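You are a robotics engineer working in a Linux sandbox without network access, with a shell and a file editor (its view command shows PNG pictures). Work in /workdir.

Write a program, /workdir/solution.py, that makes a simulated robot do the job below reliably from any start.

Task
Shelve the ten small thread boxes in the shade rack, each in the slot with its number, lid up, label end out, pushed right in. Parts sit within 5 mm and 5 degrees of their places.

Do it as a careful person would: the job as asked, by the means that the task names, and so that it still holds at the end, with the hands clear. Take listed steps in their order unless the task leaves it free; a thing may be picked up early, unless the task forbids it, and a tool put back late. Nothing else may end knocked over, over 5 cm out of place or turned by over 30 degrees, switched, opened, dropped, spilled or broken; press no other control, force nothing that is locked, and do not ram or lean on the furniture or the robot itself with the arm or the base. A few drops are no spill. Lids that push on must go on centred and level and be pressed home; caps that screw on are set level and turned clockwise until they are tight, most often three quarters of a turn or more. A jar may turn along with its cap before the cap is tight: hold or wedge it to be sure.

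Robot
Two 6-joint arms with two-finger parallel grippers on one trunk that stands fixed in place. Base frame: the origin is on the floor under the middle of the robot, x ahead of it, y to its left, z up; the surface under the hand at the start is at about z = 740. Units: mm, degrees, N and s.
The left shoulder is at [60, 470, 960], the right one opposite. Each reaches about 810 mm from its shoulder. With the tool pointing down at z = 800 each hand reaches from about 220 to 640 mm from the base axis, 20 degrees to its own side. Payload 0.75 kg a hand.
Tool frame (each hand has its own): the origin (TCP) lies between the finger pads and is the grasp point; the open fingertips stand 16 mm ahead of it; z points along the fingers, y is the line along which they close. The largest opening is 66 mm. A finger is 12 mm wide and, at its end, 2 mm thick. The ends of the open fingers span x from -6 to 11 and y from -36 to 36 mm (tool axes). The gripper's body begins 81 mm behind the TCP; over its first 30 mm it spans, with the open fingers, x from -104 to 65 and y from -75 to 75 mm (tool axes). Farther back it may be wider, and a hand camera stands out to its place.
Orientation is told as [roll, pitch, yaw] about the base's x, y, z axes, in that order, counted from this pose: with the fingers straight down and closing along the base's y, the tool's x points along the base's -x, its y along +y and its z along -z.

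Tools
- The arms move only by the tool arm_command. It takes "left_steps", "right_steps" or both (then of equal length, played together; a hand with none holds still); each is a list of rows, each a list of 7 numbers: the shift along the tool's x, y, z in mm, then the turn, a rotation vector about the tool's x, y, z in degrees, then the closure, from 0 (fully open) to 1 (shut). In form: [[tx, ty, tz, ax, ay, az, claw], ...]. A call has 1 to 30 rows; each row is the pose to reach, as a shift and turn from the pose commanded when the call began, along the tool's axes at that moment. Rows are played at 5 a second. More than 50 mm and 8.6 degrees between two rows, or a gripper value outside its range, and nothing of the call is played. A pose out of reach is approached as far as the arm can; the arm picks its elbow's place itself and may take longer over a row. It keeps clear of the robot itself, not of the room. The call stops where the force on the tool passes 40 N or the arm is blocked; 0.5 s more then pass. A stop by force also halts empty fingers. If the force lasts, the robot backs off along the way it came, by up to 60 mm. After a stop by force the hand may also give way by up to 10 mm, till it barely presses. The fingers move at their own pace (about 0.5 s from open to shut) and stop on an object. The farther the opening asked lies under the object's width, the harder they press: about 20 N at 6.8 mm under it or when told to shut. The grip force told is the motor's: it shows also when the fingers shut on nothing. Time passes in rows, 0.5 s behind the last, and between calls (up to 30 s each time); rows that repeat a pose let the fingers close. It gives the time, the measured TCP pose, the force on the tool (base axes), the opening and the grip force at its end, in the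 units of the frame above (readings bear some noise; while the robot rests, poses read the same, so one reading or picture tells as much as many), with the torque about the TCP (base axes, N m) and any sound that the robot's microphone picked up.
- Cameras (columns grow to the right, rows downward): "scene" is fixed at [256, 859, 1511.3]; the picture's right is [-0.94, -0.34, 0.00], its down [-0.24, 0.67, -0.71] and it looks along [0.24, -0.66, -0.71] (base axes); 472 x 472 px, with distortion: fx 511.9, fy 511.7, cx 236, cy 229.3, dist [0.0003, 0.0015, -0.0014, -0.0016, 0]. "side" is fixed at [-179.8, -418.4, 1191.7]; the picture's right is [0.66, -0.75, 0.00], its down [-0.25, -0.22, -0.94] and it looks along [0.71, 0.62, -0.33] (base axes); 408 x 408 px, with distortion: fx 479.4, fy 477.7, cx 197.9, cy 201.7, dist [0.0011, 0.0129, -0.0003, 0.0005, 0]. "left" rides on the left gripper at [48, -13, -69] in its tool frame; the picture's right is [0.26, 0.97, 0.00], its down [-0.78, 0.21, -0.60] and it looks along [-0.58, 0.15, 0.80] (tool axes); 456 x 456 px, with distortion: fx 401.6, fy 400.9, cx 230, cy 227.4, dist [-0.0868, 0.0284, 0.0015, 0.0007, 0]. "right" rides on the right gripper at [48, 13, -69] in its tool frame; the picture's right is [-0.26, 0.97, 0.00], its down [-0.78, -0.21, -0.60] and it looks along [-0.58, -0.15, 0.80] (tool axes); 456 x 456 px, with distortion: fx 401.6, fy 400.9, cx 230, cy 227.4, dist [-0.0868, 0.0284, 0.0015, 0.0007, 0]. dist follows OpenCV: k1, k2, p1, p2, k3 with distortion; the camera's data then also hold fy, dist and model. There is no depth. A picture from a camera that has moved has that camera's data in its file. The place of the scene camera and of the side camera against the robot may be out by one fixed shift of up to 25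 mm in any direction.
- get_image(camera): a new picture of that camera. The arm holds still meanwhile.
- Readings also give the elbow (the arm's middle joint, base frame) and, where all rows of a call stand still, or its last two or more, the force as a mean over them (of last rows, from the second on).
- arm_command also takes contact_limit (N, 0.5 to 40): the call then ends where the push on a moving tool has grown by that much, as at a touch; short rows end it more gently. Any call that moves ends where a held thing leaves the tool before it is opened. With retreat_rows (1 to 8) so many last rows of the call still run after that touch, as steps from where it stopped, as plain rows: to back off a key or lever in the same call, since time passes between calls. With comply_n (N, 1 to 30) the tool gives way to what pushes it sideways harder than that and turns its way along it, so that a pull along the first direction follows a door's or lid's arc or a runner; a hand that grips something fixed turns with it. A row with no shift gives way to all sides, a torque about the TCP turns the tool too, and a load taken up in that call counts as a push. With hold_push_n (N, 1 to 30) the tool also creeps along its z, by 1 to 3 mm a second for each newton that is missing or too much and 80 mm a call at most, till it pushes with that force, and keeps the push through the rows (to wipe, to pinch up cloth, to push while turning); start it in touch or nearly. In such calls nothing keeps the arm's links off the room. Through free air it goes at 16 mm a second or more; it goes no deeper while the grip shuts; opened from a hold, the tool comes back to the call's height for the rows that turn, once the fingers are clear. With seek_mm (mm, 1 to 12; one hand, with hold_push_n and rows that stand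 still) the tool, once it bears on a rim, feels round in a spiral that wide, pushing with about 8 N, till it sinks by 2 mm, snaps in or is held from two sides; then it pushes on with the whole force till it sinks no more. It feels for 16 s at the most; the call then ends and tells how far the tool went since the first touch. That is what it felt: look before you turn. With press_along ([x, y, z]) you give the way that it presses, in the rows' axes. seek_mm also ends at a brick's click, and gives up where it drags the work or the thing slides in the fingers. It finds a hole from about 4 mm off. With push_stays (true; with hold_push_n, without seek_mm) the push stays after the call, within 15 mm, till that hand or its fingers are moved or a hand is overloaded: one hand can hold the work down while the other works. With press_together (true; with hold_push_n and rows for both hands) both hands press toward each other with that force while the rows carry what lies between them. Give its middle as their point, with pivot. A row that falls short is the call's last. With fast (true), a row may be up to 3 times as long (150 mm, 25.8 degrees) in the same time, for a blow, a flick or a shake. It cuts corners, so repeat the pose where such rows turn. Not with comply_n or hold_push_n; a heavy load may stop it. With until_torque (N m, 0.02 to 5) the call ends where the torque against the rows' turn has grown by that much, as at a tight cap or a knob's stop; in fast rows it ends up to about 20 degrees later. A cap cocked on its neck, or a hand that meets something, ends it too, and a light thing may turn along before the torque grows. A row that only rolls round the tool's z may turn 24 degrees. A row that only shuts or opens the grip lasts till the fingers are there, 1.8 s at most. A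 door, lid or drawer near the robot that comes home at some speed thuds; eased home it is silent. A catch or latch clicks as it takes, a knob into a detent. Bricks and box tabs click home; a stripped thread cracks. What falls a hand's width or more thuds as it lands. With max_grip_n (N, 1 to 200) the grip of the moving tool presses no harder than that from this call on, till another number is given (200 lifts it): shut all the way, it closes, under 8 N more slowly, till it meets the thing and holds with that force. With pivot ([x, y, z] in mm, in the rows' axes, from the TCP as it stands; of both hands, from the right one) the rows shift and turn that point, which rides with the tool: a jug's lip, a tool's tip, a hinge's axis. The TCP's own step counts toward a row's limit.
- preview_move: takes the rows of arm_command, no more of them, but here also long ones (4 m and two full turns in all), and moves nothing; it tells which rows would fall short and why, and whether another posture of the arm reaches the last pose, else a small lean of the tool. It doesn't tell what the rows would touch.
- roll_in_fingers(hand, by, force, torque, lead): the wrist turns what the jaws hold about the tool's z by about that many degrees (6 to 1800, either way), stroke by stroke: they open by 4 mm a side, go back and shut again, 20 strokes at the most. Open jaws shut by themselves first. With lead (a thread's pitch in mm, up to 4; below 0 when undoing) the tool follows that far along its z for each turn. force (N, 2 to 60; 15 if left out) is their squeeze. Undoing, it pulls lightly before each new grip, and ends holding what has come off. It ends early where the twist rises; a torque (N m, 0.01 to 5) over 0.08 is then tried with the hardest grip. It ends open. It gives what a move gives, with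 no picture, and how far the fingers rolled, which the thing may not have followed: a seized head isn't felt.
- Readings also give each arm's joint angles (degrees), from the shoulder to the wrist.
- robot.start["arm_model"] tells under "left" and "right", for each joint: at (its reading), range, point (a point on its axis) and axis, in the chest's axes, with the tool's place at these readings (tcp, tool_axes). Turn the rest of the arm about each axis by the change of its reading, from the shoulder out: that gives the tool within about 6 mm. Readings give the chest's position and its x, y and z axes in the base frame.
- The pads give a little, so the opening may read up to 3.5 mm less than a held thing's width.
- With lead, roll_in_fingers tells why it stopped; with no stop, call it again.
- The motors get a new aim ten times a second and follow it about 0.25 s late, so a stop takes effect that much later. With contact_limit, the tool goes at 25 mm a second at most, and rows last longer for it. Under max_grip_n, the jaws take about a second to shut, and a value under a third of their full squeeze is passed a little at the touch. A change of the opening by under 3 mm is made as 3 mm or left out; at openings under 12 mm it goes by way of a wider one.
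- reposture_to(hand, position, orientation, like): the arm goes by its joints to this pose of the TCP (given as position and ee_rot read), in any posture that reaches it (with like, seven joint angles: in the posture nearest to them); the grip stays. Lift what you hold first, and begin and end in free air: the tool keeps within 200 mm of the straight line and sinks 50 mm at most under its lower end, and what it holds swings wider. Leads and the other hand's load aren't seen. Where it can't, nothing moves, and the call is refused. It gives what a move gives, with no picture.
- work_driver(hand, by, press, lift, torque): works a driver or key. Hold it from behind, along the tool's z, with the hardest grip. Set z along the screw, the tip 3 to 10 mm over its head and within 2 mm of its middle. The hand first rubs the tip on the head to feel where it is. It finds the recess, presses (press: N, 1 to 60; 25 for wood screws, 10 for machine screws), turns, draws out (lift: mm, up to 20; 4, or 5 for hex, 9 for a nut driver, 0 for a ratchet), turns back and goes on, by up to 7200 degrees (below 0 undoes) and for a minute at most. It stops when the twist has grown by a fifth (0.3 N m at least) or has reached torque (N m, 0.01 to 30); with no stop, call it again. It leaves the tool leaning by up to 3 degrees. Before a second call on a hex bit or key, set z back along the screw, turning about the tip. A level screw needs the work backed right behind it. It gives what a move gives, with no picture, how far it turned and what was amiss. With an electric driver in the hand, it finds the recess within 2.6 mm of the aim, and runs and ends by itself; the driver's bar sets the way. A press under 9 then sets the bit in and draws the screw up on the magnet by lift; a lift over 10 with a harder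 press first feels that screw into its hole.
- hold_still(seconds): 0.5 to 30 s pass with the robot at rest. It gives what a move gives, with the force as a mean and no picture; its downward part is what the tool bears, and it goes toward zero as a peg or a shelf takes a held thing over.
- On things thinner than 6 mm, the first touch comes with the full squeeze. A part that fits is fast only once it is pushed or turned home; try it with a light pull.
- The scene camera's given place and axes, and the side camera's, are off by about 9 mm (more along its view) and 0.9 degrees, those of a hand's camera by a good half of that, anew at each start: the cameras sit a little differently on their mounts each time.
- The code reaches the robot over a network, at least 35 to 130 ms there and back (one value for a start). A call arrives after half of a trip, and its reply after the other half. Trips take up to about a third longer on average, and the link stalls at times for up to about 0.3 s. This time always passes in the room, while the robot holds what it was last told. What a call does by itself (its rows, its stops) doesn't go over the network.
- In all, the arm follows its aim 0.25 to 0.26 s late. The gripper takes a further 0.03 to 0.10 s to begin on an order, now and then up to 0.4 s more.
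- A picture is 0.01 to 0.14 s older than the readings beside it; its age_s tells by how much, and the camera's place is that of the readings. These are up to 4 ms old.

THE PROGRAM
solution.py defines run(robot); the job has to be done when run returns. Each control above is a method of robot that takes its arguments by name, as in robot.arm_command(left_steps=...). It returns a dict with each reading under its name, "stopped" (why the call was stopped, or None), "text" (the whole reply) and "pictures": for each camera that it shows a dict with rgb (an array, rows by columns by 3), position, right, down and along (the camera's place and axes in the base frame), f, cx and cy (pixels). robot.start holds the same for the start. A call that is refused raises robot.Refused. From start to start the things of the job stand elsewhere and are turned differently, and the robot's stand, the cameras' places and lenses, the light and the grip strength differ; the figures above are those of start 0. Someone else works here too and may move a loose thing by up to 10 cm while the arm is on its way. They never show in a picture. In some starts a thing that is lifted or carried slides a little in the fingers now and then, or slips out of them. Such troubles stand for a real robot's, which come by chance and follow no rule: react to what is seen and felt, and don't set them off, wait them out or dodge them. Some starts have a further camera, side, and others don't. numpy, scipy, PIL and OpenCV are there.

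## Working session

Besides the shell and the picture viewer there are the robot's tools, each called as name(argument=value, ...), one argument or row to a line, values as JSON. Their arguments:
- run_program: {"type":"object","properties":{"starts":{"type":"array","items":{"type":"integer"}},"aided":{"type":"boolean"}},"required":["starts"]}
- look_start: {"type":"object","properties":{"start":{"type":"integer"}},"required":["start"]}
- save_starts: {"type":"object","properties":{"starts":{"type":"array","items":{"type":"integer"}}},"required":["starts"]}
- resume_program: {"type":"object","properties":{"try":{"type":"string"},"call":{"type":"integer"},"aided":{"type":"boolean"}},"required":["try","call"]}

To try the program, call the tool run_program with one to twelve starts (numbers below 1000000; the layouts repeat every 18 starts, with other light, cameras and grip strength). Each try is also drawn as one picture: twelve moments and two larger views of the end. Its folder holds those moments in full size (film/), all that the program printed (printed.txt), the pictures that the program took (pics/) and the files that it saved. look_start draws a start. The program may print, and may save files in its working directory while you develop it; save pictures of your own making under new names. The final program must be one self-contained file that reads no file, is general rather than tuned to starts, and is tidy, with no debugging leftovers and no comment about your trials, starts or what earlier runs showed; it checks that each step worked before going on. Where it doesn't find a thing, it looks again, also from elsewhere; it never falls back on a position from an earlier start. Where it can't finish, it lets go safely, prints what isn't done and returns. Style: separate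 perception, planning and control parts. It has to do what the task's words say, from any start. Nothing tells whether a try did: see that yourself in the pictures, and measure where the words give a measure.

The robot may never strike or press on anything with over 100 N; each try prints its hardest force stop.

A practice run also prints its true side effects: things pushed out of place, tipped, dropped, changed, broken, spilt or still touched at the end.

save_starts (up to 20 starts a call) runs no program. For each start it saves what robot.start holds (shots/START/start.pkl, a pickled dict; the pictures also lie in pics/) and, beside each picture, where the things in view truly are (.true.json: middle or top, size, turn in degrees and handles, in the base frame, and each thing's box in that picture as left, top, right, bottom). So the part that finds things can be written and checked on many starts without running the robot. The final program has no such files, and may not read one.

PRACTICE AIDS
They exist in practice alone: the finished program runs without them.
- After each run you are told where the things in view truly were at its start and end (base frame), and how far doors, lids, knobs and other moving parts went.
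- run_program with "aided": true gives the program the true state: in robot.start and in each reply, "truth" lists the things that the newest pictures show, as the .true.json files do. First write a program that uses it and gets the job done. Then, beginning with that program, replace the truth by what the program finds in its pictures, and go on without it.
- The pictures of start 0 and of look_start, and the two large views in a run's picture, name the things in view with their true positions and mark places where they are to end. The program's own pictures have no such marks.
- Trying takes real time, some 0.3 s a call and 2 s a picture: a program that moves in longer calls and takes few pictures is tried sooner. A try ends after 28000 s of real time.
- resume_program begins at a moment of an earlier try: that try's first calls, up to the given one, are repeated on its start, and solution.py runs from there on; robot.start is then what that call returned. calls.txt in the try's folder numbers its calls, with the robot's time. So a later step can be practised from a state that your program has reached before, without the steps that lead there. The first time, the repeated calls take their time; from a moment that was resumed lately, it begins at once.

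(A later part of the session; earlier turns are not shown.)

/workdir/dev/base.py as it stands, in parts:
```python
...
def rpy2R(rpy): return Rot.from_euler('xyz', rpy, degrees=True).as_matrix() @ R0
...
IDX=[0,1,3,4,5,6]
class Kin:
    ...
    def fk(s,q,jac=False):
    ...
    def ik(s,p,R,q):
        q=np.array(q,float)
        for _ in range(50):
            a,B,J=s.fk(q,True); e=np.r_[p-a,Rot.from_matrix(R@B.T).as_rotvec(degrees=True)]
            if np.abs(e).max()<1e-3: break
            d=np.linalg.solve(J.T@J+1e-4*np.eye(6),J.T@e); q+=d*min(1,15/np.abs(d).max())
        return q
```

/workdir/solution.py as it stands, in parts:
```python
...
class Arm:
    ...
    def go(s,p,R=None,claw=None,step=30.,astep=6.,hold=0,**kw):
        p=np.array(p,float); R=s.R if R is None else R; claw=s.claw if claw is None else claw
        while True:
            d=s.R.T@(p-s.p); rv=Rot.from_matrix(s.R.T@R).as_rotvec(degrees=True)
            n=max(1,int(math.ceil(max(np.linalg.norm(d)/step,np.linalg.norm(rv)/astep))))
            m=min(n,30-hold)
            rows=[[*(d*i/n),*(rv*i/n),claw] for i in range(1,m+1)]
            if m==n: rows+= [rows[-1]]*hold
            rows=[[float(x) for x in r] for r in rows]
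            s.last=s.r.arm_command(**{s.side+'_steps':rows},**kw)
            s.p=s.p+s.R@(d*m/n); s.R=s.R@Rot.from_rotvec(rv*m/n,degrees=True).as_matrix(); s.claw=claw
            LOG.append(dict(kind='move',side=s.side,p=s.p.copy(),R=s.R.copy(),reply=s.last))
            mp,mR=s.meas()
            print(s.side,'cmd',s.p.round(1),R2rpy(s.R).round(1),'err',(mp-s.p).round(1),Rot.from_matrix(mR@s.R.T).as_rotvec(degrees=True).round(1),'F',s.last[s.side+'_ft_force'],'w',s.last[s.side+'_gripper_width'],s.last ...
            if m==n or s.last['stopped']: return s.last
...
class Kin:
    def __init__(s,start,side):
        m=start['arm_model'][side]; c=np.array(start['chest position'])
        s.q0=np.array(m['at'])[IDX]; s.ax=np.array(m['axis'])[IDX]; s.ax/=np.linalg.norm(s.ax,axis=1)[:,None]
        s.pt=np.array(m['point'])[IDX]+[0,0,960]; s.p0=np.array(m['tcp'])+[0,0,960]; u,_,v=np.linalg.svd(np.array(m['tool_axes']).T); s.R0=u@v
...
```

View /workdir/v/a.png

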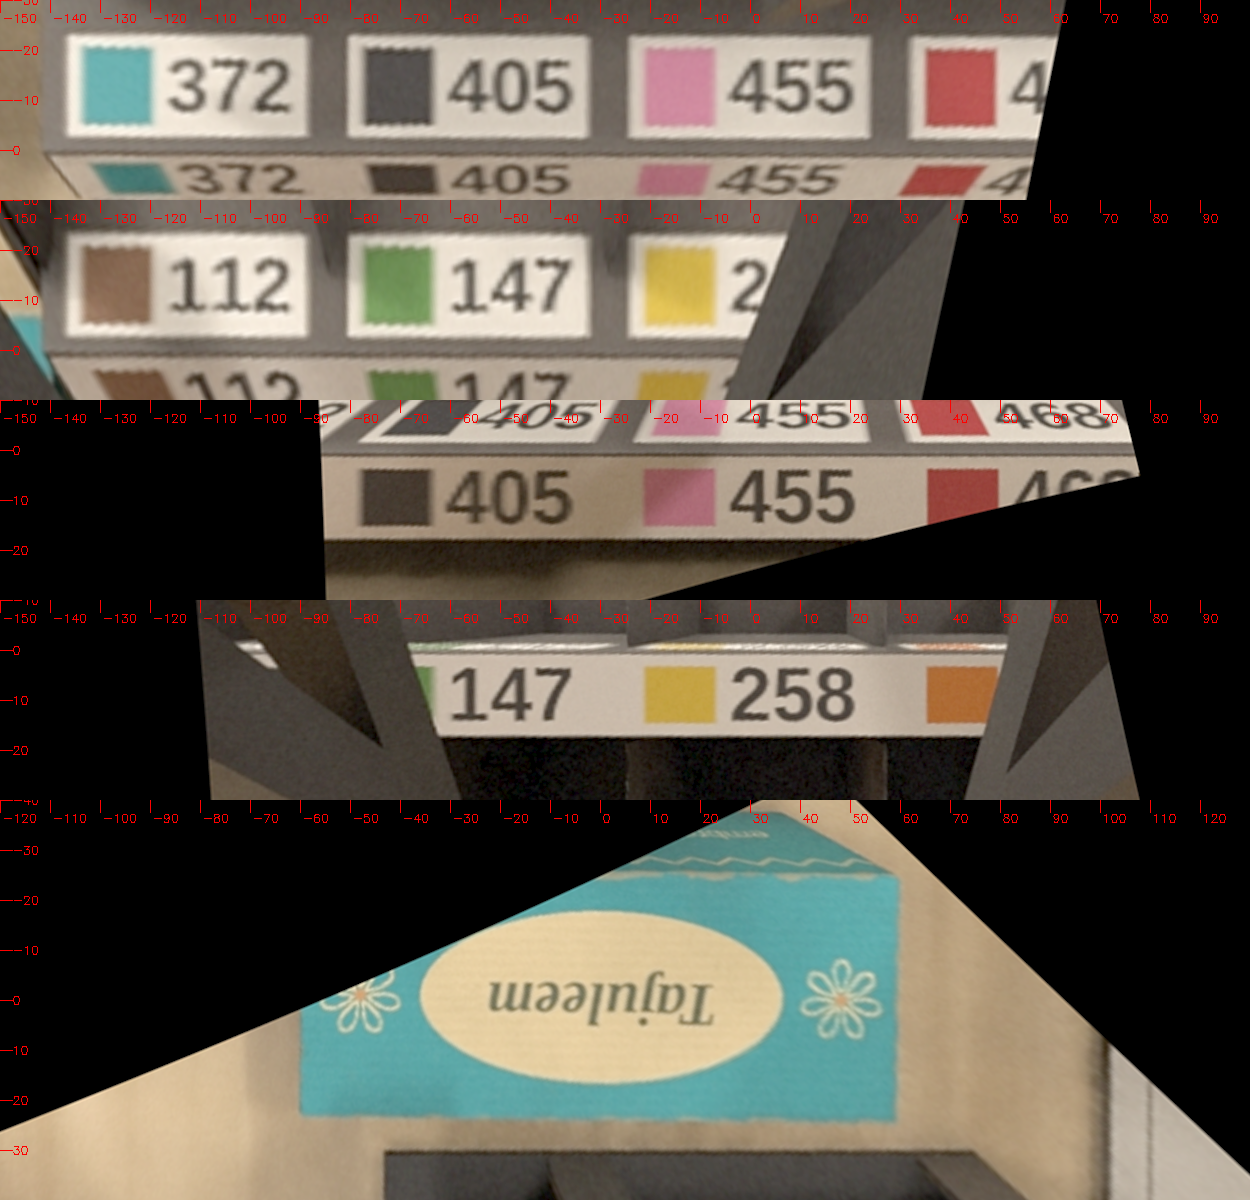

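```bash
cd /workdir; cat > dev/vis0.py <<'E'
import numpy as np, cv2, math
from scipy.spatial.transform import Rotation as Rot
def T(R=None,p=(0,0,0)):
    M=np.eye(4); M[:3,3]=p
    if R is not None: M[:3,:3]=R
    return M
def rot(v): return Rot.from_rotvec(np.asarray(v,float),degrees=True).as_matrix()
def rotvec(R): return Rot.from_matrix(R[:3,:3]).as_rotvec(degrees=True)
def inv(M): return T(M[:3,:3].T,-M[:3,:3].T@M[:3,3])
def app(M,X): return np.asarray(X,float)@M[:3,:3].T+M[:3,3]
def ortho(R):
    u,_,v=np.linalg.svd(R); return u@v
class View:
    def __init__(s,d):
        s.rgb=d['rgb'].astype(np.float32); s.f=np.array([d['f'],d.get('fy',d['f'])]); s.c=np.array([d['cx'],d['cy']]); s.dist=d.get('dist',np.zeros(5))
        s.pose=T(ortho(np.array([d['right'],d['down'],d['along']]).T),d['position']); s.h,s.w=s.rgb.shape[:2]
    def px(s,C):
        z=np.maximum(C[...,2],1.); x=np.clip(C[...,0]/z,-1.6,1.6); y=np.clip(C[...,1]/z,-1.6,1.6); k1,k2,p1,p2,k3=s.dist; r2=x*x+y*y; g=1+r2*(k1+r2*(k2+r2*k3))
        return np.stack([x*g+2*p1*x*y+p2*(r2+2*x*x),y*g+p1*(r2+2*y*y)+2*p2*x*y],-1)*s.f+s.c
    def rays(s,uv):
        K=np.array([[s.f[0],0,s.c[0]],[0,s.f[1],s.c[1]],[0,0,1.]])
        n=cv2.undistortPoints(np.asarray(uv,float).reshape(-1,1,2),K,np.asarray(s.dist,float))[:,0]; return np.c_[n,np.ones(len(n))]
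    def inside(s,uv,m=2): return (uv[...,0]>m)&(uv[...,1]>m)&(uv[...,0]<s.w-1-m)&(uv[...,1]<s.h-1-m)
def sample(im,uv):
    uv=np.asarray(uv,np.float32); sh=uv.shape[:-1]; u=uv.reshape(-1,1,2) if uv.ndim!=3 else uv
    o=cv2.remap(im,np.ascontiguousarray(u[...,0]),np.ascontiguousarray(u[...,1]),cv2.INTER_LINEAR,borderMode=cv2.BORDER_REPLICATE)
    return o.reshape(sh+im.shape[2:])
RM=dict(P=56.0,x0=-74,z0=34.4,x1=-49,z1=100.4,lw=24.1,l0=2.7,l1=22.6,sa=7.3,sb=21.2,s0=5,s1=20.4,f0=3.5,f1=14.5,t0=.8,t1=17.3,fa=7.3,fb=21.2)
def rect_edges(o,a,b,ra,rb,sign,step=3.,sides='abcd'):
    # points, normal pointing to the bright side, face normal
    o,a,b=map(np.array,(o,a,b)); P=[];N=[];Tn=[]
    for k,(u,v,ru,rv) in enumerate(((a,b,ra,rb),(b,a,rb,ra))):
        n=max(2,int(round(abs(ru[1]-ru[0])/step))) if step>0 else -step
        t=ru[0]+(ru[1]-ru[0])*(0.15+0.7*np.arange(n)/(n-1)) if abs(ru[1]-ru[0])<30 else ru[0]+(ru[1]-ru[0])*(np.arange(n)+.5)/n
        for e in (0,1):
            if 'abcd'[2*k+e] in sides:
                P.append(o+t[:,None]*u+rv[e]*v); N.append(np.tile(v*sign*(1-2*e),(n,1))); Tn.append(np.tile(u,(n,1)))
    return np.vstack(P),np.vstack(N),np.vstack(Tn)
def rack_edges(m=RM):
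    out=[]
    X,Y,Z=np.eye(3)
    for t in (0,1):
        for i in range(5):
            o=np.array([m[f'x{t}'],(2-i)*m['P'],m[f'z{t}']])
            for e,F in ((rect_edges(o,X,Y,(m['l0'],m['l1']),(-m['lw'],m['lw']),1,-6),Z),(rect_edges(o,X,Y,(m['s0'],m['s1']),(m['sa'],m['sb']),-1,-3),Z),
                        (rect_edges(o,-Z,Y,(m['f0'],m['f1']),(m['fa'],m['fb']),-1,-3),-X),(rect_edges(o,Y,-Z,(-27,27),(m['t0'],m['t1']),1,-5,'a'+'b'*t),-X)):
                out.append(np.hstack([*e,np.tile(F,(len(e[0]),1))]))
    return np.vstack(out)
def blocked(eye,P,lo,hi):
    d=P-eye; d=np.where(np.abs(d)<1e-9,1e-9,d); a=(np.array(lo)-eye)/d; b=(np.array(hi)-eye)/d
    return (np.minimum(a,b).max(1)<np.minimum(np.maximum(a,b).min(1),0.999))&(np.maximum(a,b).min(1)>0)
def geom(v,M,E):
    C=app(M,E[:,:3]); uv=v.px(C); t=v.px(app(M,E[:,:3]+.3*E[:,6:9]))-uv; b=v.px(app(M,E[:,:3]+.3*E[:,3:6]))-uv
    n=np.c_[-t[:,1],t[:,0]]; n/=np.linalg.norm(n,axis=1)[:,None]+1e-9; sc=(n*b).sum(1)/.3; n*=np.sign(sc)[:,None]
    eye=inv(M)[:3,3]; d=eye-E[:,:3]; cosf=(d*E[:,9:12]).sum(1)/np.linalg.norm(d,axis=1)
    return C,uv,n,np.abs(sc),cosf
def measure(ch,uv,n,R,thr):
    s=np.arange(-R-1.5,R+1.51,.5); t=np.c_[-n[:,1],n[:,0]]
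    pr=sum(sample(ch,uv[:,None]+s[None,:,None]*n[:,None]+k*t[:,None]) for k in (-1,0,1))/3
    g=pr[:,4:]-pr[:,:-4]; ss=s[2:-2]
    k=np.argmax(g[:,1:-1]*(1-.5*(ss[1:-1]/R)**2),1)+1; i=np.arange(len(uv))
    a,b,c=g[i,k-1],g[i,k],g[i,k+1]; ok=(b>thr)&(b>=a)&(b>=c)
    return ss[k]+.25*(a-c)/np.minimum(a-2*b+c,-1e-6),ok,b
def jac(v,C,n,c0):
    g=np.c_[n[:,0]*v.f[0]/C[:,2],n[:,1]*v.f[1]/C[:,2],-(n[:,0]*v.f[0]*C[:,0]+n[:,1]*v.f[1]*C[:,1])/C[:,2]**2]
    return np.c_[g,np.cross(C-c0,g)*math.pi/180]
def fit(v,ch,M,E,vis,radii=(8,5,3,2,2),thr=12):
    for R in radii:
        C,uv,n,sc,cf=geom(v,M,E); k=(cf>.12)&v.inside(uv,3)&(C[:,2]>20)&vis(M,uv)
        if k.sum()<10: return None
        d,ok,b=measure(ch,uv[k],n[k],R,thr); idx=np.flatnonzero(k)[ok]; tgt=uv[idx]+d[ok,None]*n[idx]; nn=n[idx]
        if len(idx)<10: return None
        for it in range(4):
            C=app(M,E[idx,:3]); r=((tgt-v.px(C))*nn).sum(1); c0=C.mean(0); J=jac(v,C,nn,c0)
            s=max(.35,R/3/(1+it*.5)); w=1/(1+(r/s)**2)**(1 if R>3 else 2)
            x=np.linalg.solve(J.T@(J*w[:,None])+np.diag([.003]*3+[.02]*3),J.T@(w*r))
            Q=rot(x[3:]); M=T(Q,c0-Q@c0+x[:3])@M
    return M,idx,tgt,nn,r,k.sum()
def coarse(v,ch,M,E,vis,R=45,angs=(-4,-2,0,2,4),scales=(1,)):
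    b=cv2.GaussianBlur(ch,(0,0),1.5); gx=cv2.Sobel(b,-1,1,0)/8; gy=cv2.Sobel(b,-1,0,1)/8; mag=np.hypot(gx,gy)+4; gx/=mag; gy/=mag
    pad=R+60; gx=np.pad(gx,pad); gy=np.pad(gy,pad); best=(-1e9,)
    for a in angs:
        Ma=T(rot([0,0,a]))@M; C,uv,n,sc,cf=geom(v,Ma,E); k=(cf>.2)&v.inside(uv,-50)&(C[:,2]>20)&vis(Ma,None)
        S=np.zeros((2*R+1,2*R+1),np.float32)
        for (x,y),(nx,ny) in zip(np.round(uv[k]).astype(int)+pad,n[k]): S+=nx*gx[y-R:y+R+1,x-R:x+R+1]+ny*gy[y-R:y+R+1,x-R:x+R+1]
        j=np.unravel_index(S.argmax(),S.shape)
        if S[j]>best[0]:
            m=uv[k&v.inside(uv)].mean(0); r0,r1=v.rays([m,m+[j[1]-R,j[0]-R]]); ax=np.cross(r0/np.linalg.norm(r0),r1/np.linalg.norm(r1)); best=(S[j],T(rot(np.degrees(ax)))@Ma)
    return best[1],best[0]
def draw(v,M,E,res=None,s=2):
    im=cv2.resize((255*(v.rgb[...,::-1]/255)**.7).astype(np.uint8),None,fx=s,fy=s,interpolation=cv2.INTER_CUBIC)
    C,uv,n,sc,cf=geom(v,M,E); good=set() if res is None else set(res[1][np.abs(res[4])<1])
    for i,p in enumerate(uv):
        if cf[i]>.12 and C[i,2]>20: cv2.circle(im,tuple(np.round(((p+.5)*s-.5)*8).astype(int)),10,(0,255,0) if i in good else (0,0,255),-1,cv2.LINE_AA,3)
    return im
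def rackvis(E):
    def vis(M,uv):
        eye=inv(M)[:3,3]; return ~blocked(eye,E[:,:3],(-48.5,-141,83.5),(70,141,100))
    return vis
E
cat > dev/t1.py <<'E'
import sys,pickle; sys.path.insert(0,'dev')
from vis0 import *
from base import rpy2R
np.set_printoptions(suppress=True,linewidth=200,precision=2)
LOG=pickle.load(open('runs/003_start0/log.pkl','rb')); E=rack_edges(); W=T(None,[584,190,746]); ims=[]; data=[]
last=LOG[0]['reply']
for e in LOG:
    if e['kind']=='move': last=e['reply']; continue
    v=View(e['reply']['pictures']['left']); ch=v.rgb.min(2); M=inv(v.pose)@W
    M,sc=coarse(v,ch,M,E,rackvis(E)); res=fit(v,ch,M,E,rackvis(E))
    if res is None: print('none'); continue
    M=res[0]; cam=W@inv(M); print(last['left_joint angles'],int(sc),len(res[1]),(np.abs(res[4])<1).sum(),res[5],'rms %.2f'%np.median(np.abs(res[4])),cam[:3,3]-v.pose[:3,3],rotvec(cam[:3,:3]@v.pose[:3,:3].T))
    ims.append(draw(v,M,E,res,1.5)); data.append((v,res))
cv2.imwrite('v/a.png',np.vstack([np.hstack(ims[i:i+2]) for i in (0,4)]))
from scipy.optimize import least_squares
names=[k for k in RM if k not in('P','x0','z0')]
use=[d for d in data if (np.abs(d[1][4])<1).sum()>120]
def f(x):
    m=dict(RM); m.update(zip(names,x)); E=rack_edges(m); o=[]
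    for k,(v,r) in enumerate(use):
        d=x[len(names)+6*k:][:6]; M=T(rot(d[3:]),d[:3])@r[0]; g=np.abs(r[4])<1.5
        o.append(((r[2]-v.px(app(M,E[r[1],:3])))*r[3]).sum(1)[g])
    return np.concatenate(o)
s=least_squares(f,np.r_[[RM[k] for k in names],np.zeros(6*len(use))],loss='cauchy',f_scale=.3)
print({k:round(float(a),2) for k,a in zip(names,s.x)},np.median(np.abs(s.fun)))
E
python3 dev/t1.py
```

```text
[52.1, 18.4, 0.0, 66.6, 0.1, 95.6, 52.0] 303 441 439 555 rms 0.20 [3.04 2.91 4.09] [ 1.93 -0.04 -1.84]
[39.8, 17.9, 0.0, 78.8, 0.1, 84.6, 39.9] 282 385 378 542 rms 0.27 [2.52 2.   4.05] [ 1.98  0.32 -1.95]
[35.7, 25.0, 0.0, 73.1, 0.2, 82.1, 35.7] 256 333 317 519 rms 0.22 [2.44 2.5  3.33] [ 1.87  0.42 -1.97]
[44.9, 26.2, 0.0, 77.5, -10.9, 65.3, 48.5] 259 324 295 466 rms 0.24 [1.67 3.63 3.5 ] [ 2.33  0.29 -1.75]
[33.1, 14.9, 0.0, 98.5, -9.2, 55.6, 37.5] 205 263 234 387 rms 0.24 [1.9  2.94 3.66] [ 2.17  0.67 -1.97]
[44.7, 15.5, 0.0, 105.1, -31.9, 41.3, 66.3] 215 298 281 468 rms 0.16 [2.23 4.1  4.48] [ 2.64  0.51 -1.47]
[49.4, 19.4, 0.0, 115.4, -72.5, 34.2, 109.4] 122 221 200 361 rms 0.16 [1.89 3.04 4.74] [ 2.73 -0.38 -1.02]
[46.3, 26.5, 0.0, 112.0, -78.8, 31.3, 113.5] 116 166 148 227 rms 0.19 [1.27 3.8  4.69] [ 2.52 -0.5  -1.45]
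[44.9, 17.3, 0.0, 106.5, -33.3, 40.1, 67.1] 205 314 295 468 rms 0.23 [2.11 3.68 3.69] [ 2.71  0.24 -1.64]
[43.8, 12.5, 0.0, 96.6, -36.0, 47.6, 62.5] 41 33 32 42 rms 0.06 [ 2.85  0.03 -0.55] [ 3.53  0.09 -0.39]
[29.8, 54.0, 0.0, 16.0, 5.0, 116.8, 31.3] 254 326 293 433 rms 0.21 [-0.63  2.44 -3.5 ] [ 2.28  1.68 -1.6 ]
[16.2, 16.1, 0.0, 90.8, 4.5, 63.8, -25.5] 146 203 182 413 rms 0.29 [1.19 2.29 3.8 ] [ 1.38  0.41 -2.08]
[-2.1, 22.3, 0.0, 92.9, 23.3, 62.2, -92.6] 222 331 322 425 rms 0.19 [2.67 1.3  4.29] [ 0.46  0.68 -2.41]
[-8.9, 39.1, 0.0, 78.9, 42.3, 73.1, -116.4] 94 179 179 243 rms 0.12 [1.06 1.57 3.57] [ 0.1  -0.14 -2.17]
[8.5, 17.1, 0.0, 81.7, 0.9, 81.1, -11.6] 61 95 87 182 rms 0.13 [0.73 1.81 3.64] [ 1.1   0.48 -2.13]
[11.7, -6.2, 0.0, 100.9, 0.5, 84.2, 11.2] 43 60 59 192 rms 0.12 [ 9.78 -2.02  4.69] [ 1.84  1.82 -1.69]
{'x1': -48.86, 'z1': 100.4, 'lw': 23.96, 'l0': 3.17, 'l1': 23.39, 'sa': 6.97, 'sb': 20.92, 's0': 5.59, 's1': 20.92, 'f0': 3.46, 'f1': 14.54, 't0': 1.04, 't1': 17.26, 'fa': 6.93, 'fb': 20.96} 0.11020419264848531
```

View /workdir/v/a.png

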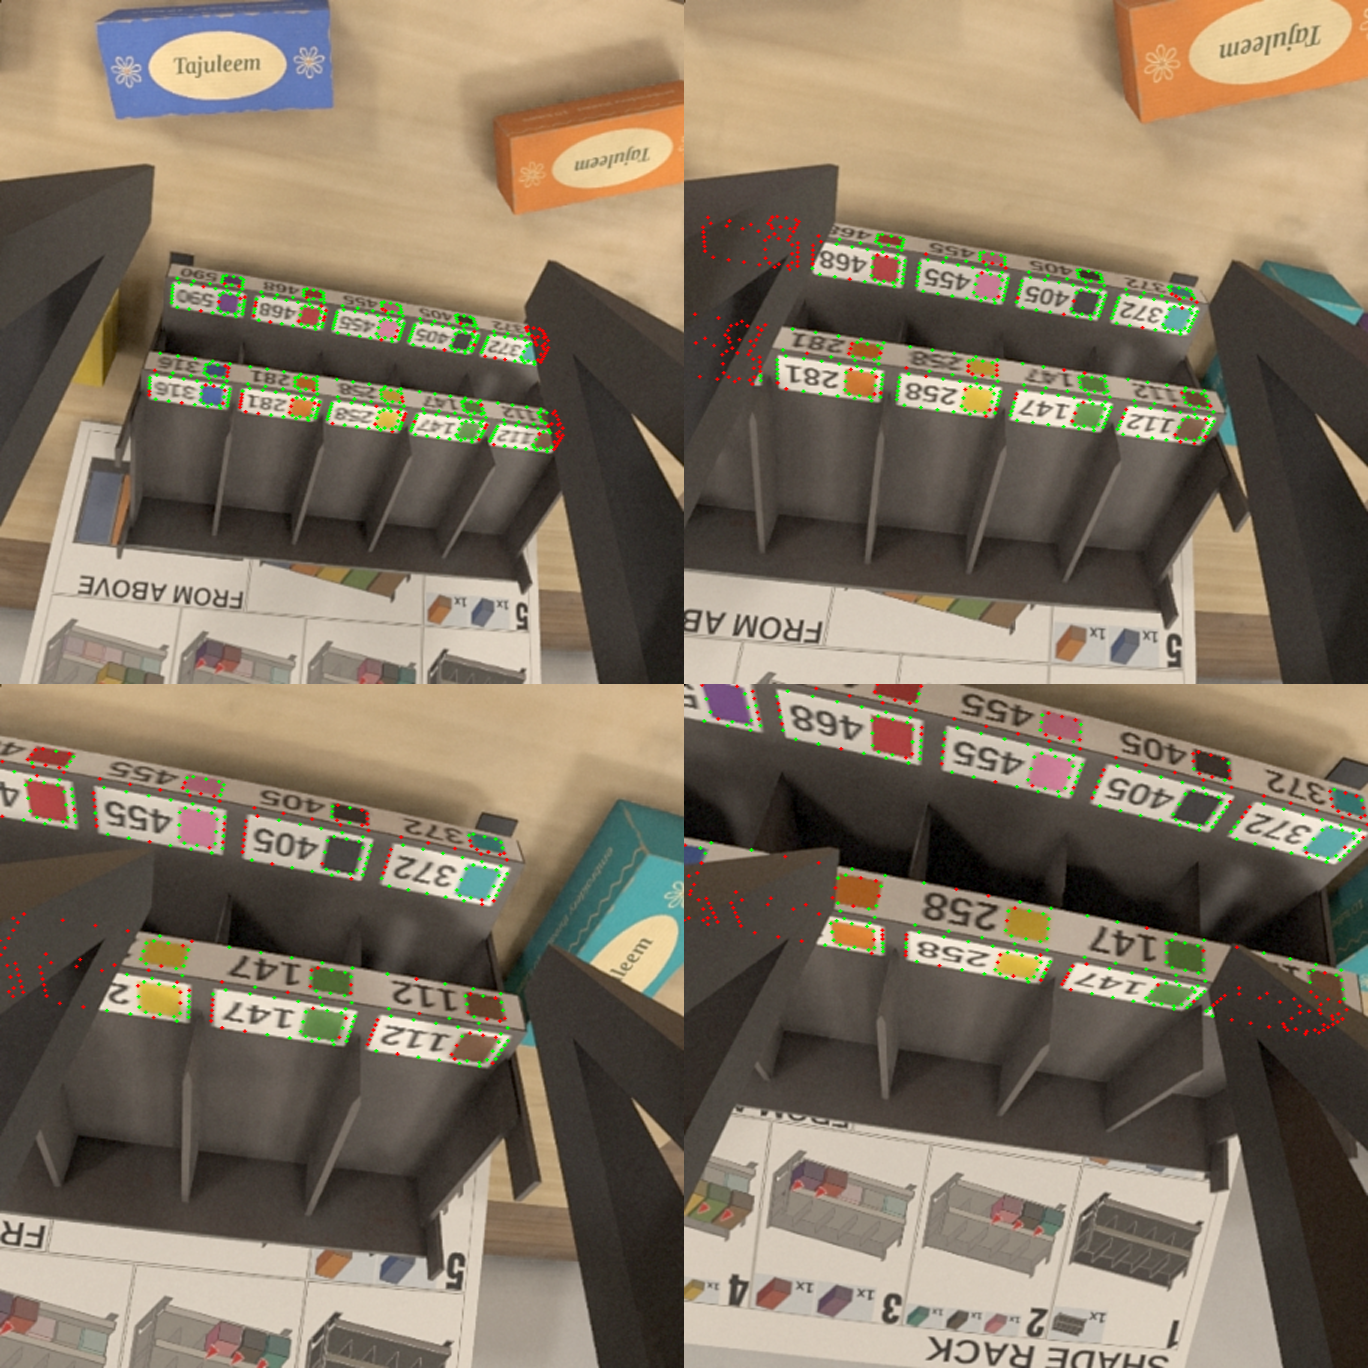

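```bash
cd /workdir; sed -i 's/^RM=.*/RM=dict(P=56.0,x0=-74,z0=34.4,x1=-48.9,z1=100.4,lw=24.0,l0=3.15,l1=23.35,sa=7.0,sb=20.95,s0=5.6,s1=20.9,f0=3.5,f1=14.5,t0=1.0,t1=17.25,fa=6.95,fb=20.95)/' dev/vis0.py; cat > dev/t2.py <<'E'
import sys,pickle,json; sys.path.insert(0,'dev')
from vis0 import *
from base import rpy2R,Kin,IDX
from scipy.optimize import least_squares
np.set_printoptions(suppress=True,linewidth=200,precision=2)
E=rack_edges()
for s in range(18):
    d=pickle.load(open(f'shots/{s}/start.pkl','rb')); t=json.load(open(f'shots/{s}/pics/000_left.true.json'))['things']
    c=[x for x in t if x['name']=='shade rack']
    if not c: continue
    W=T(None,[*c[0]['centre'][:2],746]); v=View(d['pictures']['left']); ch=v.rgb.min(2); M=inv(v.pose)@W
    M,sc=coarse(v,ch,M,E,rackvis(E),R=45,angs=(-6,-4,-2,0,2,4,6)); res=fit(v,ch,M,E,rackvis(E)); cam=W@inv(res[0])
    tool=T(rpy2R(d['left_ee_rot']),d['left_position']); mt=inv(tool)@v.pose
    print(s,int(sc),(np.abs(res[4])<1).sum(),'rms %.2f'%np.median(np.abs(res[4])),cam[:3,3]-v.pose[:3,3],rotvec(cam[:3,:3]@v.pose[:3,:3].T),'tcp',(cam@inv(mt))[:3,3]-tool[:3,3],'mount',mt[:3,3],mt[:3,2])
LOG=pickle.load(open('runs/003_start0/log.pkl','rb')); W=T(None,[584,190,746]); K=Kin(LOG[0]['reply'],'left'); D=[]
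last=LOG[0]['reply']
for e in LOG:
    if e['kind']=='move': last=e['reply']; continue
    v=View(e['reply']['pictures']['left']); ch=v.rgb.min(2); M=inv(v.pose)@W
    M,sc=coarse(v,ch,M,E,rackvis(E)); res=fit(v,ch,M,E,rackvis(E))
    if (np.abs(res[4])<1).sum()<90: continue
    tool=T(rpy2R(last['left_ee_rot']),last['left_position'])
    if not D: mt=inv(tool)@v.pose
    tl=v.pose@inv(mt); q=K.ik(tl[:3,3],tl[:3,:3],np.array(last['left_joint angles'])[IDX]); D.append((q,W@inv(res[0]),(inv(tool)@tl)[:3,3],v))
def f(x):
    o=[]
    for q,cam,_,v in D:
        p,R=K.fk(q+x[:6]); c=T(R,p)@mt@T(rot(x[9:12]),x[6:9]); o.append(np.r_[cam[:3,3]-c[:3,3]-x[12:15],4*rotvec(cam[:3,:3]@c[:3,:3].T)])
    return np.r_[np.ravel(o),x[:12]*.05,x[12:]*.2]
s=least_squares(f,np.zeros(15),loss='soft_l1'); print(s.x); print(np.c_[s.fun[:-15].reshape(-1,6)/[1,1,1,4,4,4],[d[2] for d in D]])
E
python3 dev/t2.py
```

```text
0 312 444 rms 0.18 [2.59 2.34 3.92] [ 1.98 -0.13 -1.82] tcp [3.21 3.22 4.53] mount [ 47.98 -13.28 -69.1 ] [-0.58  0.15  0.8 ]
1 275 425 rms 0.32 [7.45 6.75 2.28] [-0.54  1.45  1.5 ] tcp [5.31 7.29 0.98] mount [ 47.32 -13.2  -69.23] [-0.58  0.15  0.8 ]
2 254 410 rms 0.16 [-1.93  8.23 -0.95] [-1.3  -1.25 -2.9 ] tcp [ 0.15  4.19 -0.14] mount [ 48.36 -12.86 -69.1 ] [-0.58  0.15  0.8 ]
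3 153 457 rms 0.19 [ 8.56 10.62 -6.33] [-1.39  3.49 -3.43] tcp [ 4.85  6.19 -9.33] mount [ 47.6  -12.02 -69.17] [-0.58  0.15  0.8 ]
4 293 424 rms 0.11 [2.87 6.88 1.24] [-0.71  1.46 -1.14] tcp [ 1.35  5.1  -0.09] mount [ 47.3  -13.42 -68.99] [-0.58  0.15  0.8 ]
5 220 357 rms 0.20 [12.94  7.64 -0.5 ] [ 1.09 -1.18 -0.46] tcp [14.42  8.49  0.83] mount [ 51.15 -12.9  -66.97] [-0.58  0.15  0.8 ]
6 295 429 rms 0.20 [-0.38  4.19 -1.8 ] [-0.91  1.05 -5.42] tcp [-0.75 -1.39 -2.82] mount [ 47.86 -11.86 -69.3 ] [-0.58  0.15  0.8 ]
8 250 380 rms 0.19 [-1.66  3.07  2.32] [ 2.2  -1.59 -0.05] tcp [0.25 5.66 4.26] mount [ 48.48 -13.18 -69.2 ] [-0.58  0.15  0.8 ]
9 268 432 rms 0.16 [-1.49  3.44  2.82] [-2.07  0.56  1.79] tcp [-2.58  2.35  1.9 ] mount [ 47.26 -13.08 -69.19] [-0.58  0.15  0.8 ]
10 230 493 rms 0.19 [ 10.44   0.27 -12.18] [ 1.4  -2.22  2.51] tcp [12.39  4.07 -9.91] mount [ 48.14 -13.26 -69.29] [-0.58  0.15  0.8 ]
11 289 479 rms 0.14 [  4.08  -7.08 -10.73] [ 2.52 -0.73  1.93] tcp [ 4.42 -2.45 -9.41] mount [ 48.08 -13.18 -69.3 ] [-0.58  0.15  0.8 ]
12 283 354 rms 0.42 [11.24 -1.68  7.92] [-0.95  1.3   2.1 ] tcp [ 9.17 -1.17  6.67] mount [ 47.06 -12.24 -69.23] [-0.58  0.15  0.8 ]
13 310 496 rms 0.17 [ 2.06  2.44 -1.45] [1.15 1.23 1.76] tcp [ 0.13  5.28 -2.16] mount [ 47.96 -12.1  -69.25] [-0.58  0.15  0.8 ]
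14 240 349 rms 0.25 [ 3.09  8.85 -1.82] [-0.02  0.02 -2.58] tcp [ 3.62  6.65 -1.84] mount [ 48.46 -13.02 -69.14] [-0.58  0.15  0.8 ]
15 276 447 rms 0.08 [ 3.51 -5.22 -2.21] [-2.6  -0.1   2.12] tcp [ 3.17 -6.65 -2.69] mount [ 47.36 -12.48 -69.18] [-0.58  0.15  0.8 ]
16 202 438 rms 0.27 [ 8.07  5.3  18.17] [-0.9   4.88  2.75] tcp [ 1.34  6.26 14.26] mount [ 47.38 -12.48 -69.1 ] [-0.58  0.15  0.8 ]
17 323 407 rms 0.24 [ 6.13 -0.25  1.47] [-1.53 -0.5   1.  ] tcp [ 6.5  -1.28  1.53] mount [ 47.26 -12.96 -69.11] [-0.57  0.15  0.8 ]
[ 0.28  0.55 -0.24 -0.87  1.08 -0.85  0.14  2.29 -1.82 -0.34 -0.19  0.76  2.53  1.05  3.69]
[[ 0.06 -0.04  0.6  -0.   -0.07 -0.03 -0.   -0.    0.  ]
 [ 0.31 -0.69  0.37  0.06 -0.02  0.03 -0.19  0.04  0.39]
 [ 0.43 -0.3   0.59 -0.02 -0.01 -0.01 -0.41 -0.02  0.26]
 [ 0.21  0.33  0.61 -0.03  0.06 -0.02 -0.12 -0.39  0.15]
 [ 0.06 -0.43 -0.42 -0.01 -0.05 -0.02 -0.08  0.08 -0.36]
 [ 0.12  0.43 -0.3  -0.02  0.07 -0.02 -0.05 -0.41 -0.11]
 [ 0.13  0.7  -0.44 -0.03  0.02 -0.07  0.11 -0.03  0.22]
 [-0.18  0.24 -0.05 -0.01 -0.06 -0.08  0.27 -0.03 -0.01]
 [ 0.32  0.02 -0.81  0.05 -0.07 -0.1   0.19  0.09 -0.58]
 [-2.22  0.42 -6.07  0.76  1.1   0.05  0.21  0.38  2.05]
 [-0.31 -0.47  0.18 -0.    0.01  0.08  0.02  0.07 -0.01]
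 [ 0.01 -0.26  0.26 -0.03  0.01  0.06 -0.31  0.51 -0.02]
 [ 0.49  0.48  1.08  0.09  0.04  0.11 -0.47  0.66  0.57]
 [-0.65 -0.37 -0.19 -0.21 -0.17 -0.1  -0.08 -0.05 -0.5 ]]
```

```bash
cd /workdir; cat > dev/exp3.py <<'E'
import math, pickle, sys
import numpy as np
sys.path.insert(0,'/workdir/dev')
from vis0 import *
R0=np.diag([-1.,1,-1]); IDX=[0,1,3,4,5,6]
def rpy2R(r): return Rot.from_euler('xyz',r,degrees=True).as_matrix()@R0
def R2rpy(R): return Rot.from_matrix(R@R0).as_euler('xyz',degrees=True)
def Rz(a): c,s=math.cos(a),math.sin(a); return np.array([[c,-s,0],[s,c,0],[0,0,1]])
def Ry(a): c,s=math.cos(a),math.sin(a); return np.array([[c,0,s],[0,1,0],[-s,0,c]])
class Chain:
    def __init__(s,start,side):
        m=start['arm_model'][side]; P=np.array(m['point']); s.sh=P[1]+[0,0,960]; u=P[3]-P[1]
        s.a=np.linalg.norm(u); s.b=np.linalg.norm(P[5]-P[3]); s.c=np.linalg.norm(np.array(m['tcp'])-P[5]); s.bend=math.radians(11.27)
        s.sg=np.array([-1,1,1,-1,1,-1]) if side=='left' else np.ones(6)
    def fk(s,q):
        a,b,c,d,e,f=np.radians(q*s.sg); A=Rz(a); F=A@Ry(b+c); R=F@Rz(d)@Ry(e)@Rz(f)
        return T(R,s.sh+(A@Ry(b+s.bend))[:,2]*s.a+F[:,2]*s.b+R[:,2]*s.c)
    def ik(s,M):
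        w=M[:3,3]-M[:3,2]*s.c-s.sh; a=math.atan2(w[1],w[0]); d=np.linalg.norm(w)
        if d>s.a+s.b: return None
        b=math.atan2(math.hypot(w[0],w[1]),w[2])-math.acos((s.a**2+d*d-s.b**2)/(2*s.a*d))-s.bend
        c=math.acos((d*d-s.a**2-s.b**2)/(2*s.a*s.b))+s.bend; W=(Rz(a)@Ry(b+c)).T@M[:3,:3]
        return np.degrees([a,b,c,math.atan2(W[1,2],W[0,2]),math.acos(np.clip(W[2,2],-1,1)),math.atan2(W[2,1],-W[2,0])])*s.sg
LOG=[]
class Arm:
    def __init__(s,robot,side):
        s.r=robot; s.side=side; s.K=Chain(robot.start,side); s.claw=0.; s.fix=np.zeros((2,6)); s.off=np.zeros(6); s.base=np.zeros(3); s.read(robot.start); s.sync()
    def read(s,r):
        s.last=r; s.meas=T(rpy2R(r[s.side+'_ee_rot']),r[s.side+'_position']); s.q=s.K.ik(s.meas)
    def lag(s,q,sg):
        p=s.K.fk(q)[:3,3]-s.K.sh; r=math.hypot(p[0],p[1])
        return np.array([0,-.0027*r,-.35,0,0,0])+sg*np.array([.17,.55+.0012*r,.37,.2,.25,.2])+np.where(sg>0,s.fix[1],s.fix[0])
    def sync(s):
        s.cmd=s.K.fk(s.q+(s.lag(s.q,np.ones(6))+s.lag(s.q,-np.ones(6)))/2)
        s.read(s.r.reposture_to(hand=s.side,position=s.cmd[:3,3].tolist(),orientation=R2rpy(s.cmd[:3,:3]).tolist(),like=s.last[s.side+'_joint angles']))
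    def true(s): return T(None,s.base)@s.K.fk(s.q+s.off)
    def toq(s,M): return s.K.ik(T(None,-s.base)@M)-s.off
    def follow(s,qs,hold=1,learn=True,**kw):
        lag=s.K.ik(s.cmd)-s.q; ref=s.q.copy(); sg=np.zeros(6); P=[]; prev=s.cmd; q0=s.q.copy()
        for q in qs:
            mv=np.abs(q-ref)>.08; sg=np.where(mv,np.sign(q-ref),sg); ref=np.where(mv,q,ref)
            lag=np.where(sg!=0,s.lag(q,sg),lag); M=s.K.fk(ref+lag); D=inv(prev)@M
            n=int(max(np.linalg.norm(D[:3,3])/45,np.linalg.norm(rotvec(D))/8))+1
            P+=[prev@T(rot(rotvec(D)*i/n),D[:3,3]*i/n) for i in range(1,n+1)]; prev=M
        P+=[P[-1]]*hold
        for k in range(0,len(P),30):
            rows=[[*map(float,(inv(s.cmd)@M)[:3,3]),*map(float,rotvec(inv(s.cmd)@M)),s.claw] for M in P[k:k+30]]
            s.read(s.r.arm_command(**{s.side+'_steps':rows},**kw)); s.cmd=P[k:k+30][-1]
            if s.last['stopped'] or 'out of reach' in s.last['text']: print('STOP',s.last['text'][-300:]); return False
        e=s.q-qs[-1]; ok=(np.abs(s.q-q0)>.3)&(sg!=0)
        LOG.append(dict(kind='move',q=s.q,qc=s.K.ik(s.cmd),sg=sg,q0=q0,claw=s.claw,reply=s.last))
        if learn:
            for j in np.flatnonzero(ok): s.fix[int(sg[j]>0),j]-=.3*e[j]
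        return True
    def go(s,M,joint=False,step=25,tol=None,**kw):
        A=s.true(); D=inv(A)@M; qt=s.toq(M)
        n=int(max(np.linalg.norm(D[:3,3])/step,np.linalg.norm(rotvec(D))/5,np.abs(qt-s.q).max()/7))+1
        ts=[(1-math.cos(math.pi*i/(n+1)))/4+.5*i/(n+1) for i in range(1,n+2)]
        s.follow([s.q+(qt-s.q)*t if joint else s.toq(A@T(rot(rotvec(D)*t),D[:3,3]*t)) for t in ts],**kw)
        errs=[]
        for i in range(5):
            e=s.true()[:3,3]-M[:3,3]; errs.append(e.round(1))
            if tol is None or np.linalg.norm(e)<tol or i==4: break
            s.follow([qt],**kw)
        print('go',M[:3,3].round(0),'errs',*errs,rotvec(s.true()@inv(M)).round(1),'F',s.last[s.side+'_ft_force'],'w',s.last[s.side+'_gripper_width'],s.last[s.side+'_grasp_force'],'t',s.last['time_s'])
    def grip(s,w,**kw):
        s.claw=float(1-w/66); s.read(s.r.arm_command(**{s.side+'_steps':[[0,0,0,0,0,0,s.claw]]*3},**kw)); print('grip',w,s.last[s.side+'_gripper_width'],s.last[s.side+'_grasp_force'])
    def shot(s,tag,cam=None):
        r=s.r.get_image(camera=cam or s.side); LOG.append(dict(kind='pic',tag=tag,reply=r,last=s.last,true=s.true()))
        return r
def truth(robot,near):
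    r=robot.get_image(camera='scene'); t=[x for x in r['truth'] if x['name'][:5]=='small']; b=min(t,key=lambda x:np.linalg.norm(np.array(x['centre'])-near)); print('TRUTH',b['centre'],b['yaw'],b['tilt'],[x['centre'] for x in r['truth'] if x['name']=='shade rack'])
def run(robot):
    np.set_printoptions(suppress=True,linewidth=200,precision=2)
    LOG.append(dict(kind='start',reply=robot.start))
    L=Arm(robot,'left'); Rr=Arm(robot,'right'); Rr.go(T(R0,[300,-300,1050]))
    L.off=np.array([0.28,0.55,-0.24,-0.87,1.08,-0.85]); L.base=np.array([2.5,1,3.7])
    W=T(None,[584,190,746])
    for (x,y,h),tilt,tier,slot in [((390,457,0),12,0,2),((395,539,1),28,1,1)]:
        B=T(rot([0,0,h]),[x,y,767]); G=T(rpy2R([0,-tilt,0]),[-40,0,8])
        L.go(T(None,[0,0,130])@B@G,joint=True); L.shot('high')
        L.go(B@G@T(None,[0,0,-55]),tol=1.5); L.shot('hover')
        L.go(B@G,tol=1.5,step=12); L.shot('down')
        L.grip(0,max_grip_n=12); L.shot('gripped')
        L.go(T(None,[0,0,70])@B@G,step=15); L.shot('lifted'); truth(robot,[x,y,837])
        S=W@T(None,[0,(2-slot)*56,(34.4,100.4)[tier]+21])
        at=lambda nose,dz: S@T(None,[nose-60,0,dz])@G
        f=(-74,-49)[tier]
        L.go(at(f-25,40),joint=True); L.shot('pre high')
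        L.go(at(f-15,5),tol=1); L.shot('pre'); truth(robot,at(f,0)[:3,3])
        L.go(at(f+10,3),tol=1); L.shot('apron'); truth(robot,at(f,0)[:3,3])
    pickle.dump(LOG,open('log.pkl','wb'))
E
python3 - <<'E'
s=open('/workdir/dev/exp3.py').read()
s=s.replace("""truth(robot,at(f,0)[:3,3])
    pickle""","""truth(robot,at(f,0)[:3,3])
        for nose in (-25,0,22):
            if nose>f+15: L.go(at(nose,2),step=8); L.shot('in%d'%nose); truth(robot,at(nose+40,0)[:3,3])
        L.grip(62); L.shot('released'); truth(robot,at(60,0)[:3,3])
        L.go(at(-25,10),step=15); L.shot('back')
        L.grip(30)
        P=lambda x: S@T(rpy2R([0,-38,0]),[x-12,0,8])
        L.go(P(-115),tol=1.5); L.shot('prepush')
        for x in (-80,-56,-51,-48,-45):
            L.go(P(x),step=8,learn=False); truth(robot,at(100,0)[:3,3])
        L.shot('pushed')
        L.go(P(-115)); L.grip(66); L.shot('check'); L.go(T(None,[-30,0,100])@P(-115)); L.shot('check2')
    pickle""")
open('/workdir/solution.py','w').write(s); open('/workdir/dev/exp3.py','w').write(s)
E
```

```text
(no output)
```

run_program(
  starts=[0],
  aided=true,
)

```text
start 0: the program ran to its end; ended at 118 s after 129 calls; force stops 0; side effects: none; picture: runs/005_start0/film.png
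truly, at the start (base frame, mm): small thread box middle [346.0, -81.0, 767.0], turned -97.0 degrees; small thread box middle [395.0, 539.0, 767.0], turned -89.0 degrees; small thread box middle [550.0, -15.0, 767.0], turned -91.0 degrees; small thread box middle [371.0, 300.0, 767.0], turned -155.0 degrees; small thread box middle [370.0, 69.0, 767.0], turned 14.0 degrees; small thread box middle [550.0, 395.0, 767.0], turned 89.0 degrees; small thread box middle [569.0, -120.0, 767.0], turned -131.0 degrees; small thread box middle [390.0, 457.0, 767.0], turned -90.0 degrees; small thread box middle [395.0, -159.0, 767.0], turned 91.0 degrees; small thread box middle [519.0, 514.0, 767.0], turned -160.0 degrees; shade rack middle [584.0, 190.0, 821.0], turned -90.0 degrees; shade rack board middle [585.0, 190.0, 743.0], turned -90.0 degrees
truly, at the end (base frame, mm): small thread box middle [346.0, -81.0, 767.0], turned -96.0 degrees; small thread box middle [595.0, 244.0, 867.0], turned -90.0 degrees; small thread box middle [550.0, -15.0, 767.0], turned -91.0 degrees; small thread box middle [371.0, 300.0, 767.0], turned -155.0 degrees; small thread box middle [370.0, 69.0, 767.0], turned 14.0 degrees; small thread box middle [550.0, 395.0, 767.0], turned 89.0 degrees; small thread box middle [569.0, -120.0, 767.0], turned -131.0 degrees; small thread box middle [427.0, 176.0, 767.0], turned -88.0 degrees; small thread box middle [395.0, -159.0, 767.0], turned 91.0 degrees; small thread box middle [519.0, 514.0, 767.0], turned -160.0 degrees; shade rack middle [585.0, 190.0, 821.0], turned -90.0 degrees; shade rack board middle [585.0, 190.0, 743.0], turned -90.0 degrees; leaflet middle [784.0, 190.0, 879.0], turned -90.0 degrees; new drive wheel middle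 [535.0, -430.0, 768.0], turned 0.0 degrees; peg block middle [535.0, -430.0, 753.0], turned -90.0 degrees; knurled nut middle [555.0, -550.0, 825.0], turned -90.0 degrees
.2 1. ] [-0.8  0.1 -1.2] [0.  0.2 0.2] F [2.7, 1.2, 4.8] w 65.9 0.0 t 74.0
grip 0 49.2 9.8
go [355. 538. 845.] errs [-0.2  2.5  0.1] [0.2 0.2 0.2] F [1.7, -1.9, -6.6] w 49.2 11.8 t 79.8
TRUTH [397.0, 541.0, 838.0] -87.0 1 []
go [410. 246. 915.] errs [-0.1 -0.2 -1.3] [0.  0.4 0. ] F [-5.5, 3.8, 0.9] w 49.2 11.4 t 84.4
go [420. 246. 880.] errs [-1.7  0.5 -1.3] [ 0.8  0.7 -0.7] [-2.5 -1.  -2.1] [ 0.9  0.6 -0.2] [-0.  -1.6  0.3] [-0.1 -0.2  0. ] F [1.2, 0.5, -6.3] w 49.2 11.9 t 89.8
TRUTH [463.0, 245.0, 874.0] -88.0 1 [[584.0, 190.0, 821.0]]
go [445. 246. 878.] errs [-3.8 -0.  -2.2] [-0.1  1.  -0.9] [ 0.2  0.5 -0.5] [ 0.1  0.  -0.2] F [-5.0, 3.4, 1.9] w 49.2 11.8 t 93.1
TRUTH [488.0, 247.0, 871.0] -89.0 1 [[584.0, 190.0, 821.0]]
go [459. 246. 877.] errs [-2.  -0.1 -1.7] [ 0.   0.7 -0.4] F [-9.5, 5.1, 1.2] w 49.2 11.6 t 94.5
TRUTH [500.0, 246.0, 869.0] -89.0 2 [[584.0, 190.0, 821.0]]
go [484. 246. 877.] errs [-1.  -1.1 -0.2] [-0.4  0.3  0. ] F [-9.7, 7.0, -1.0] w 49.2 11.8 t 96.4
TRUTH [526.0, 245.0, 871.0] -89.0 1 [[584.0, 190.0, 821.0]]
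go [506. 246. 877.] errs [-0.7 -1.  -1.6] [-0.2  0.3 -0.2] F [-10.9, 7.3, 0.4] w 49.2 12.1 t 98.0
TRUTH [548.0, 245.0, 870.0] -89.0 1 [[584.0, 190.0, 821.0]]
grip 62 62.2 0.0
TRUTH [548.0, 245.0, 867.0] -88.0 0 [[584.0, 190.0, 821.0]]
go [459. 246. 885.] errs [ 0.9 -0.5 -0.9] [-0.1 -0.1 -0.4] F [10.1, -7.0, -3.2] w 62.2 0.1 t 101.3
grip 30 30.3 0.0
go [457. 246. 875.] errs [ 1.  -0.5 -0.4] [-0.1  0.   0.1] F [1.2, -0.1, 5.5] w 30.3 0.0 t 105.2
go [492. 246. 875.] errs [-0.2  0.2 -0. ] [-0.2  0.3  0.2] F [-9.5, 5.6, 2.0] w 30.3 0.0 t 107.2
TRUTH [564.0, 246.0, 867.0] -90.0 0 [[584.0, 190.0, 821.0]]
go [516. 246. 875.] errs [ 0.4 -0.1  0.3] [-0.3  0.  -0. ] F [-10.7, 6.4, 2.8] w 30.3 0.0 t 109.0
TRUTH [589.0, 245.0, 867.0] -90.0 0 [[584.0, 190.0, 821.0]]
go [521. 246. 875.] errs [-0.2 -0.2  0.7] [-0.4  0.  -0.1] F [-9.9, 5.1, 2.0] w 30.3 0.0 t 110.2
TRUTH [594.0, 245.0, 867.0] -90.0 0 [[584.0, 190.0, 821.0]]
go [524. 246. 875.] errs [-0.5 -0.9 -0.6] [-0.   0.1 -0.3] F [-12.9, 7.3, 3.1] w 30.0 0.1 t 111.4
TRUTH [596.0, 244.0, 867.0] -90.0 0 [[585.0, 190.0, 821.0]]
go [527. 246. 875.] errs [-2.8 -1.9 -2.7] [-0.3  0.6  0.1] F [-14.8, 5.3, 2.5] w 30.3 0.0 t 112.6
TRUTH [596.0, 244.0, 867.0] -90.0 0 [[585.0, 190.0, 821.0]]
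go [457. 246. 875.] errs [ 0.6 -0.2 -0.2] [-0.4 -0.1 -0.1] F [10.3, -6.4, -5.3] w 30.3 0.1 t 114.2
grip 66 65.9 0.1
go [427. 246. 975.] errs [-0.7 -1.6  1. ] [-0.3 -0.  -0.3] F [1.1, -0.1, -7.5] w 65.9 0.1 t 117.6
```

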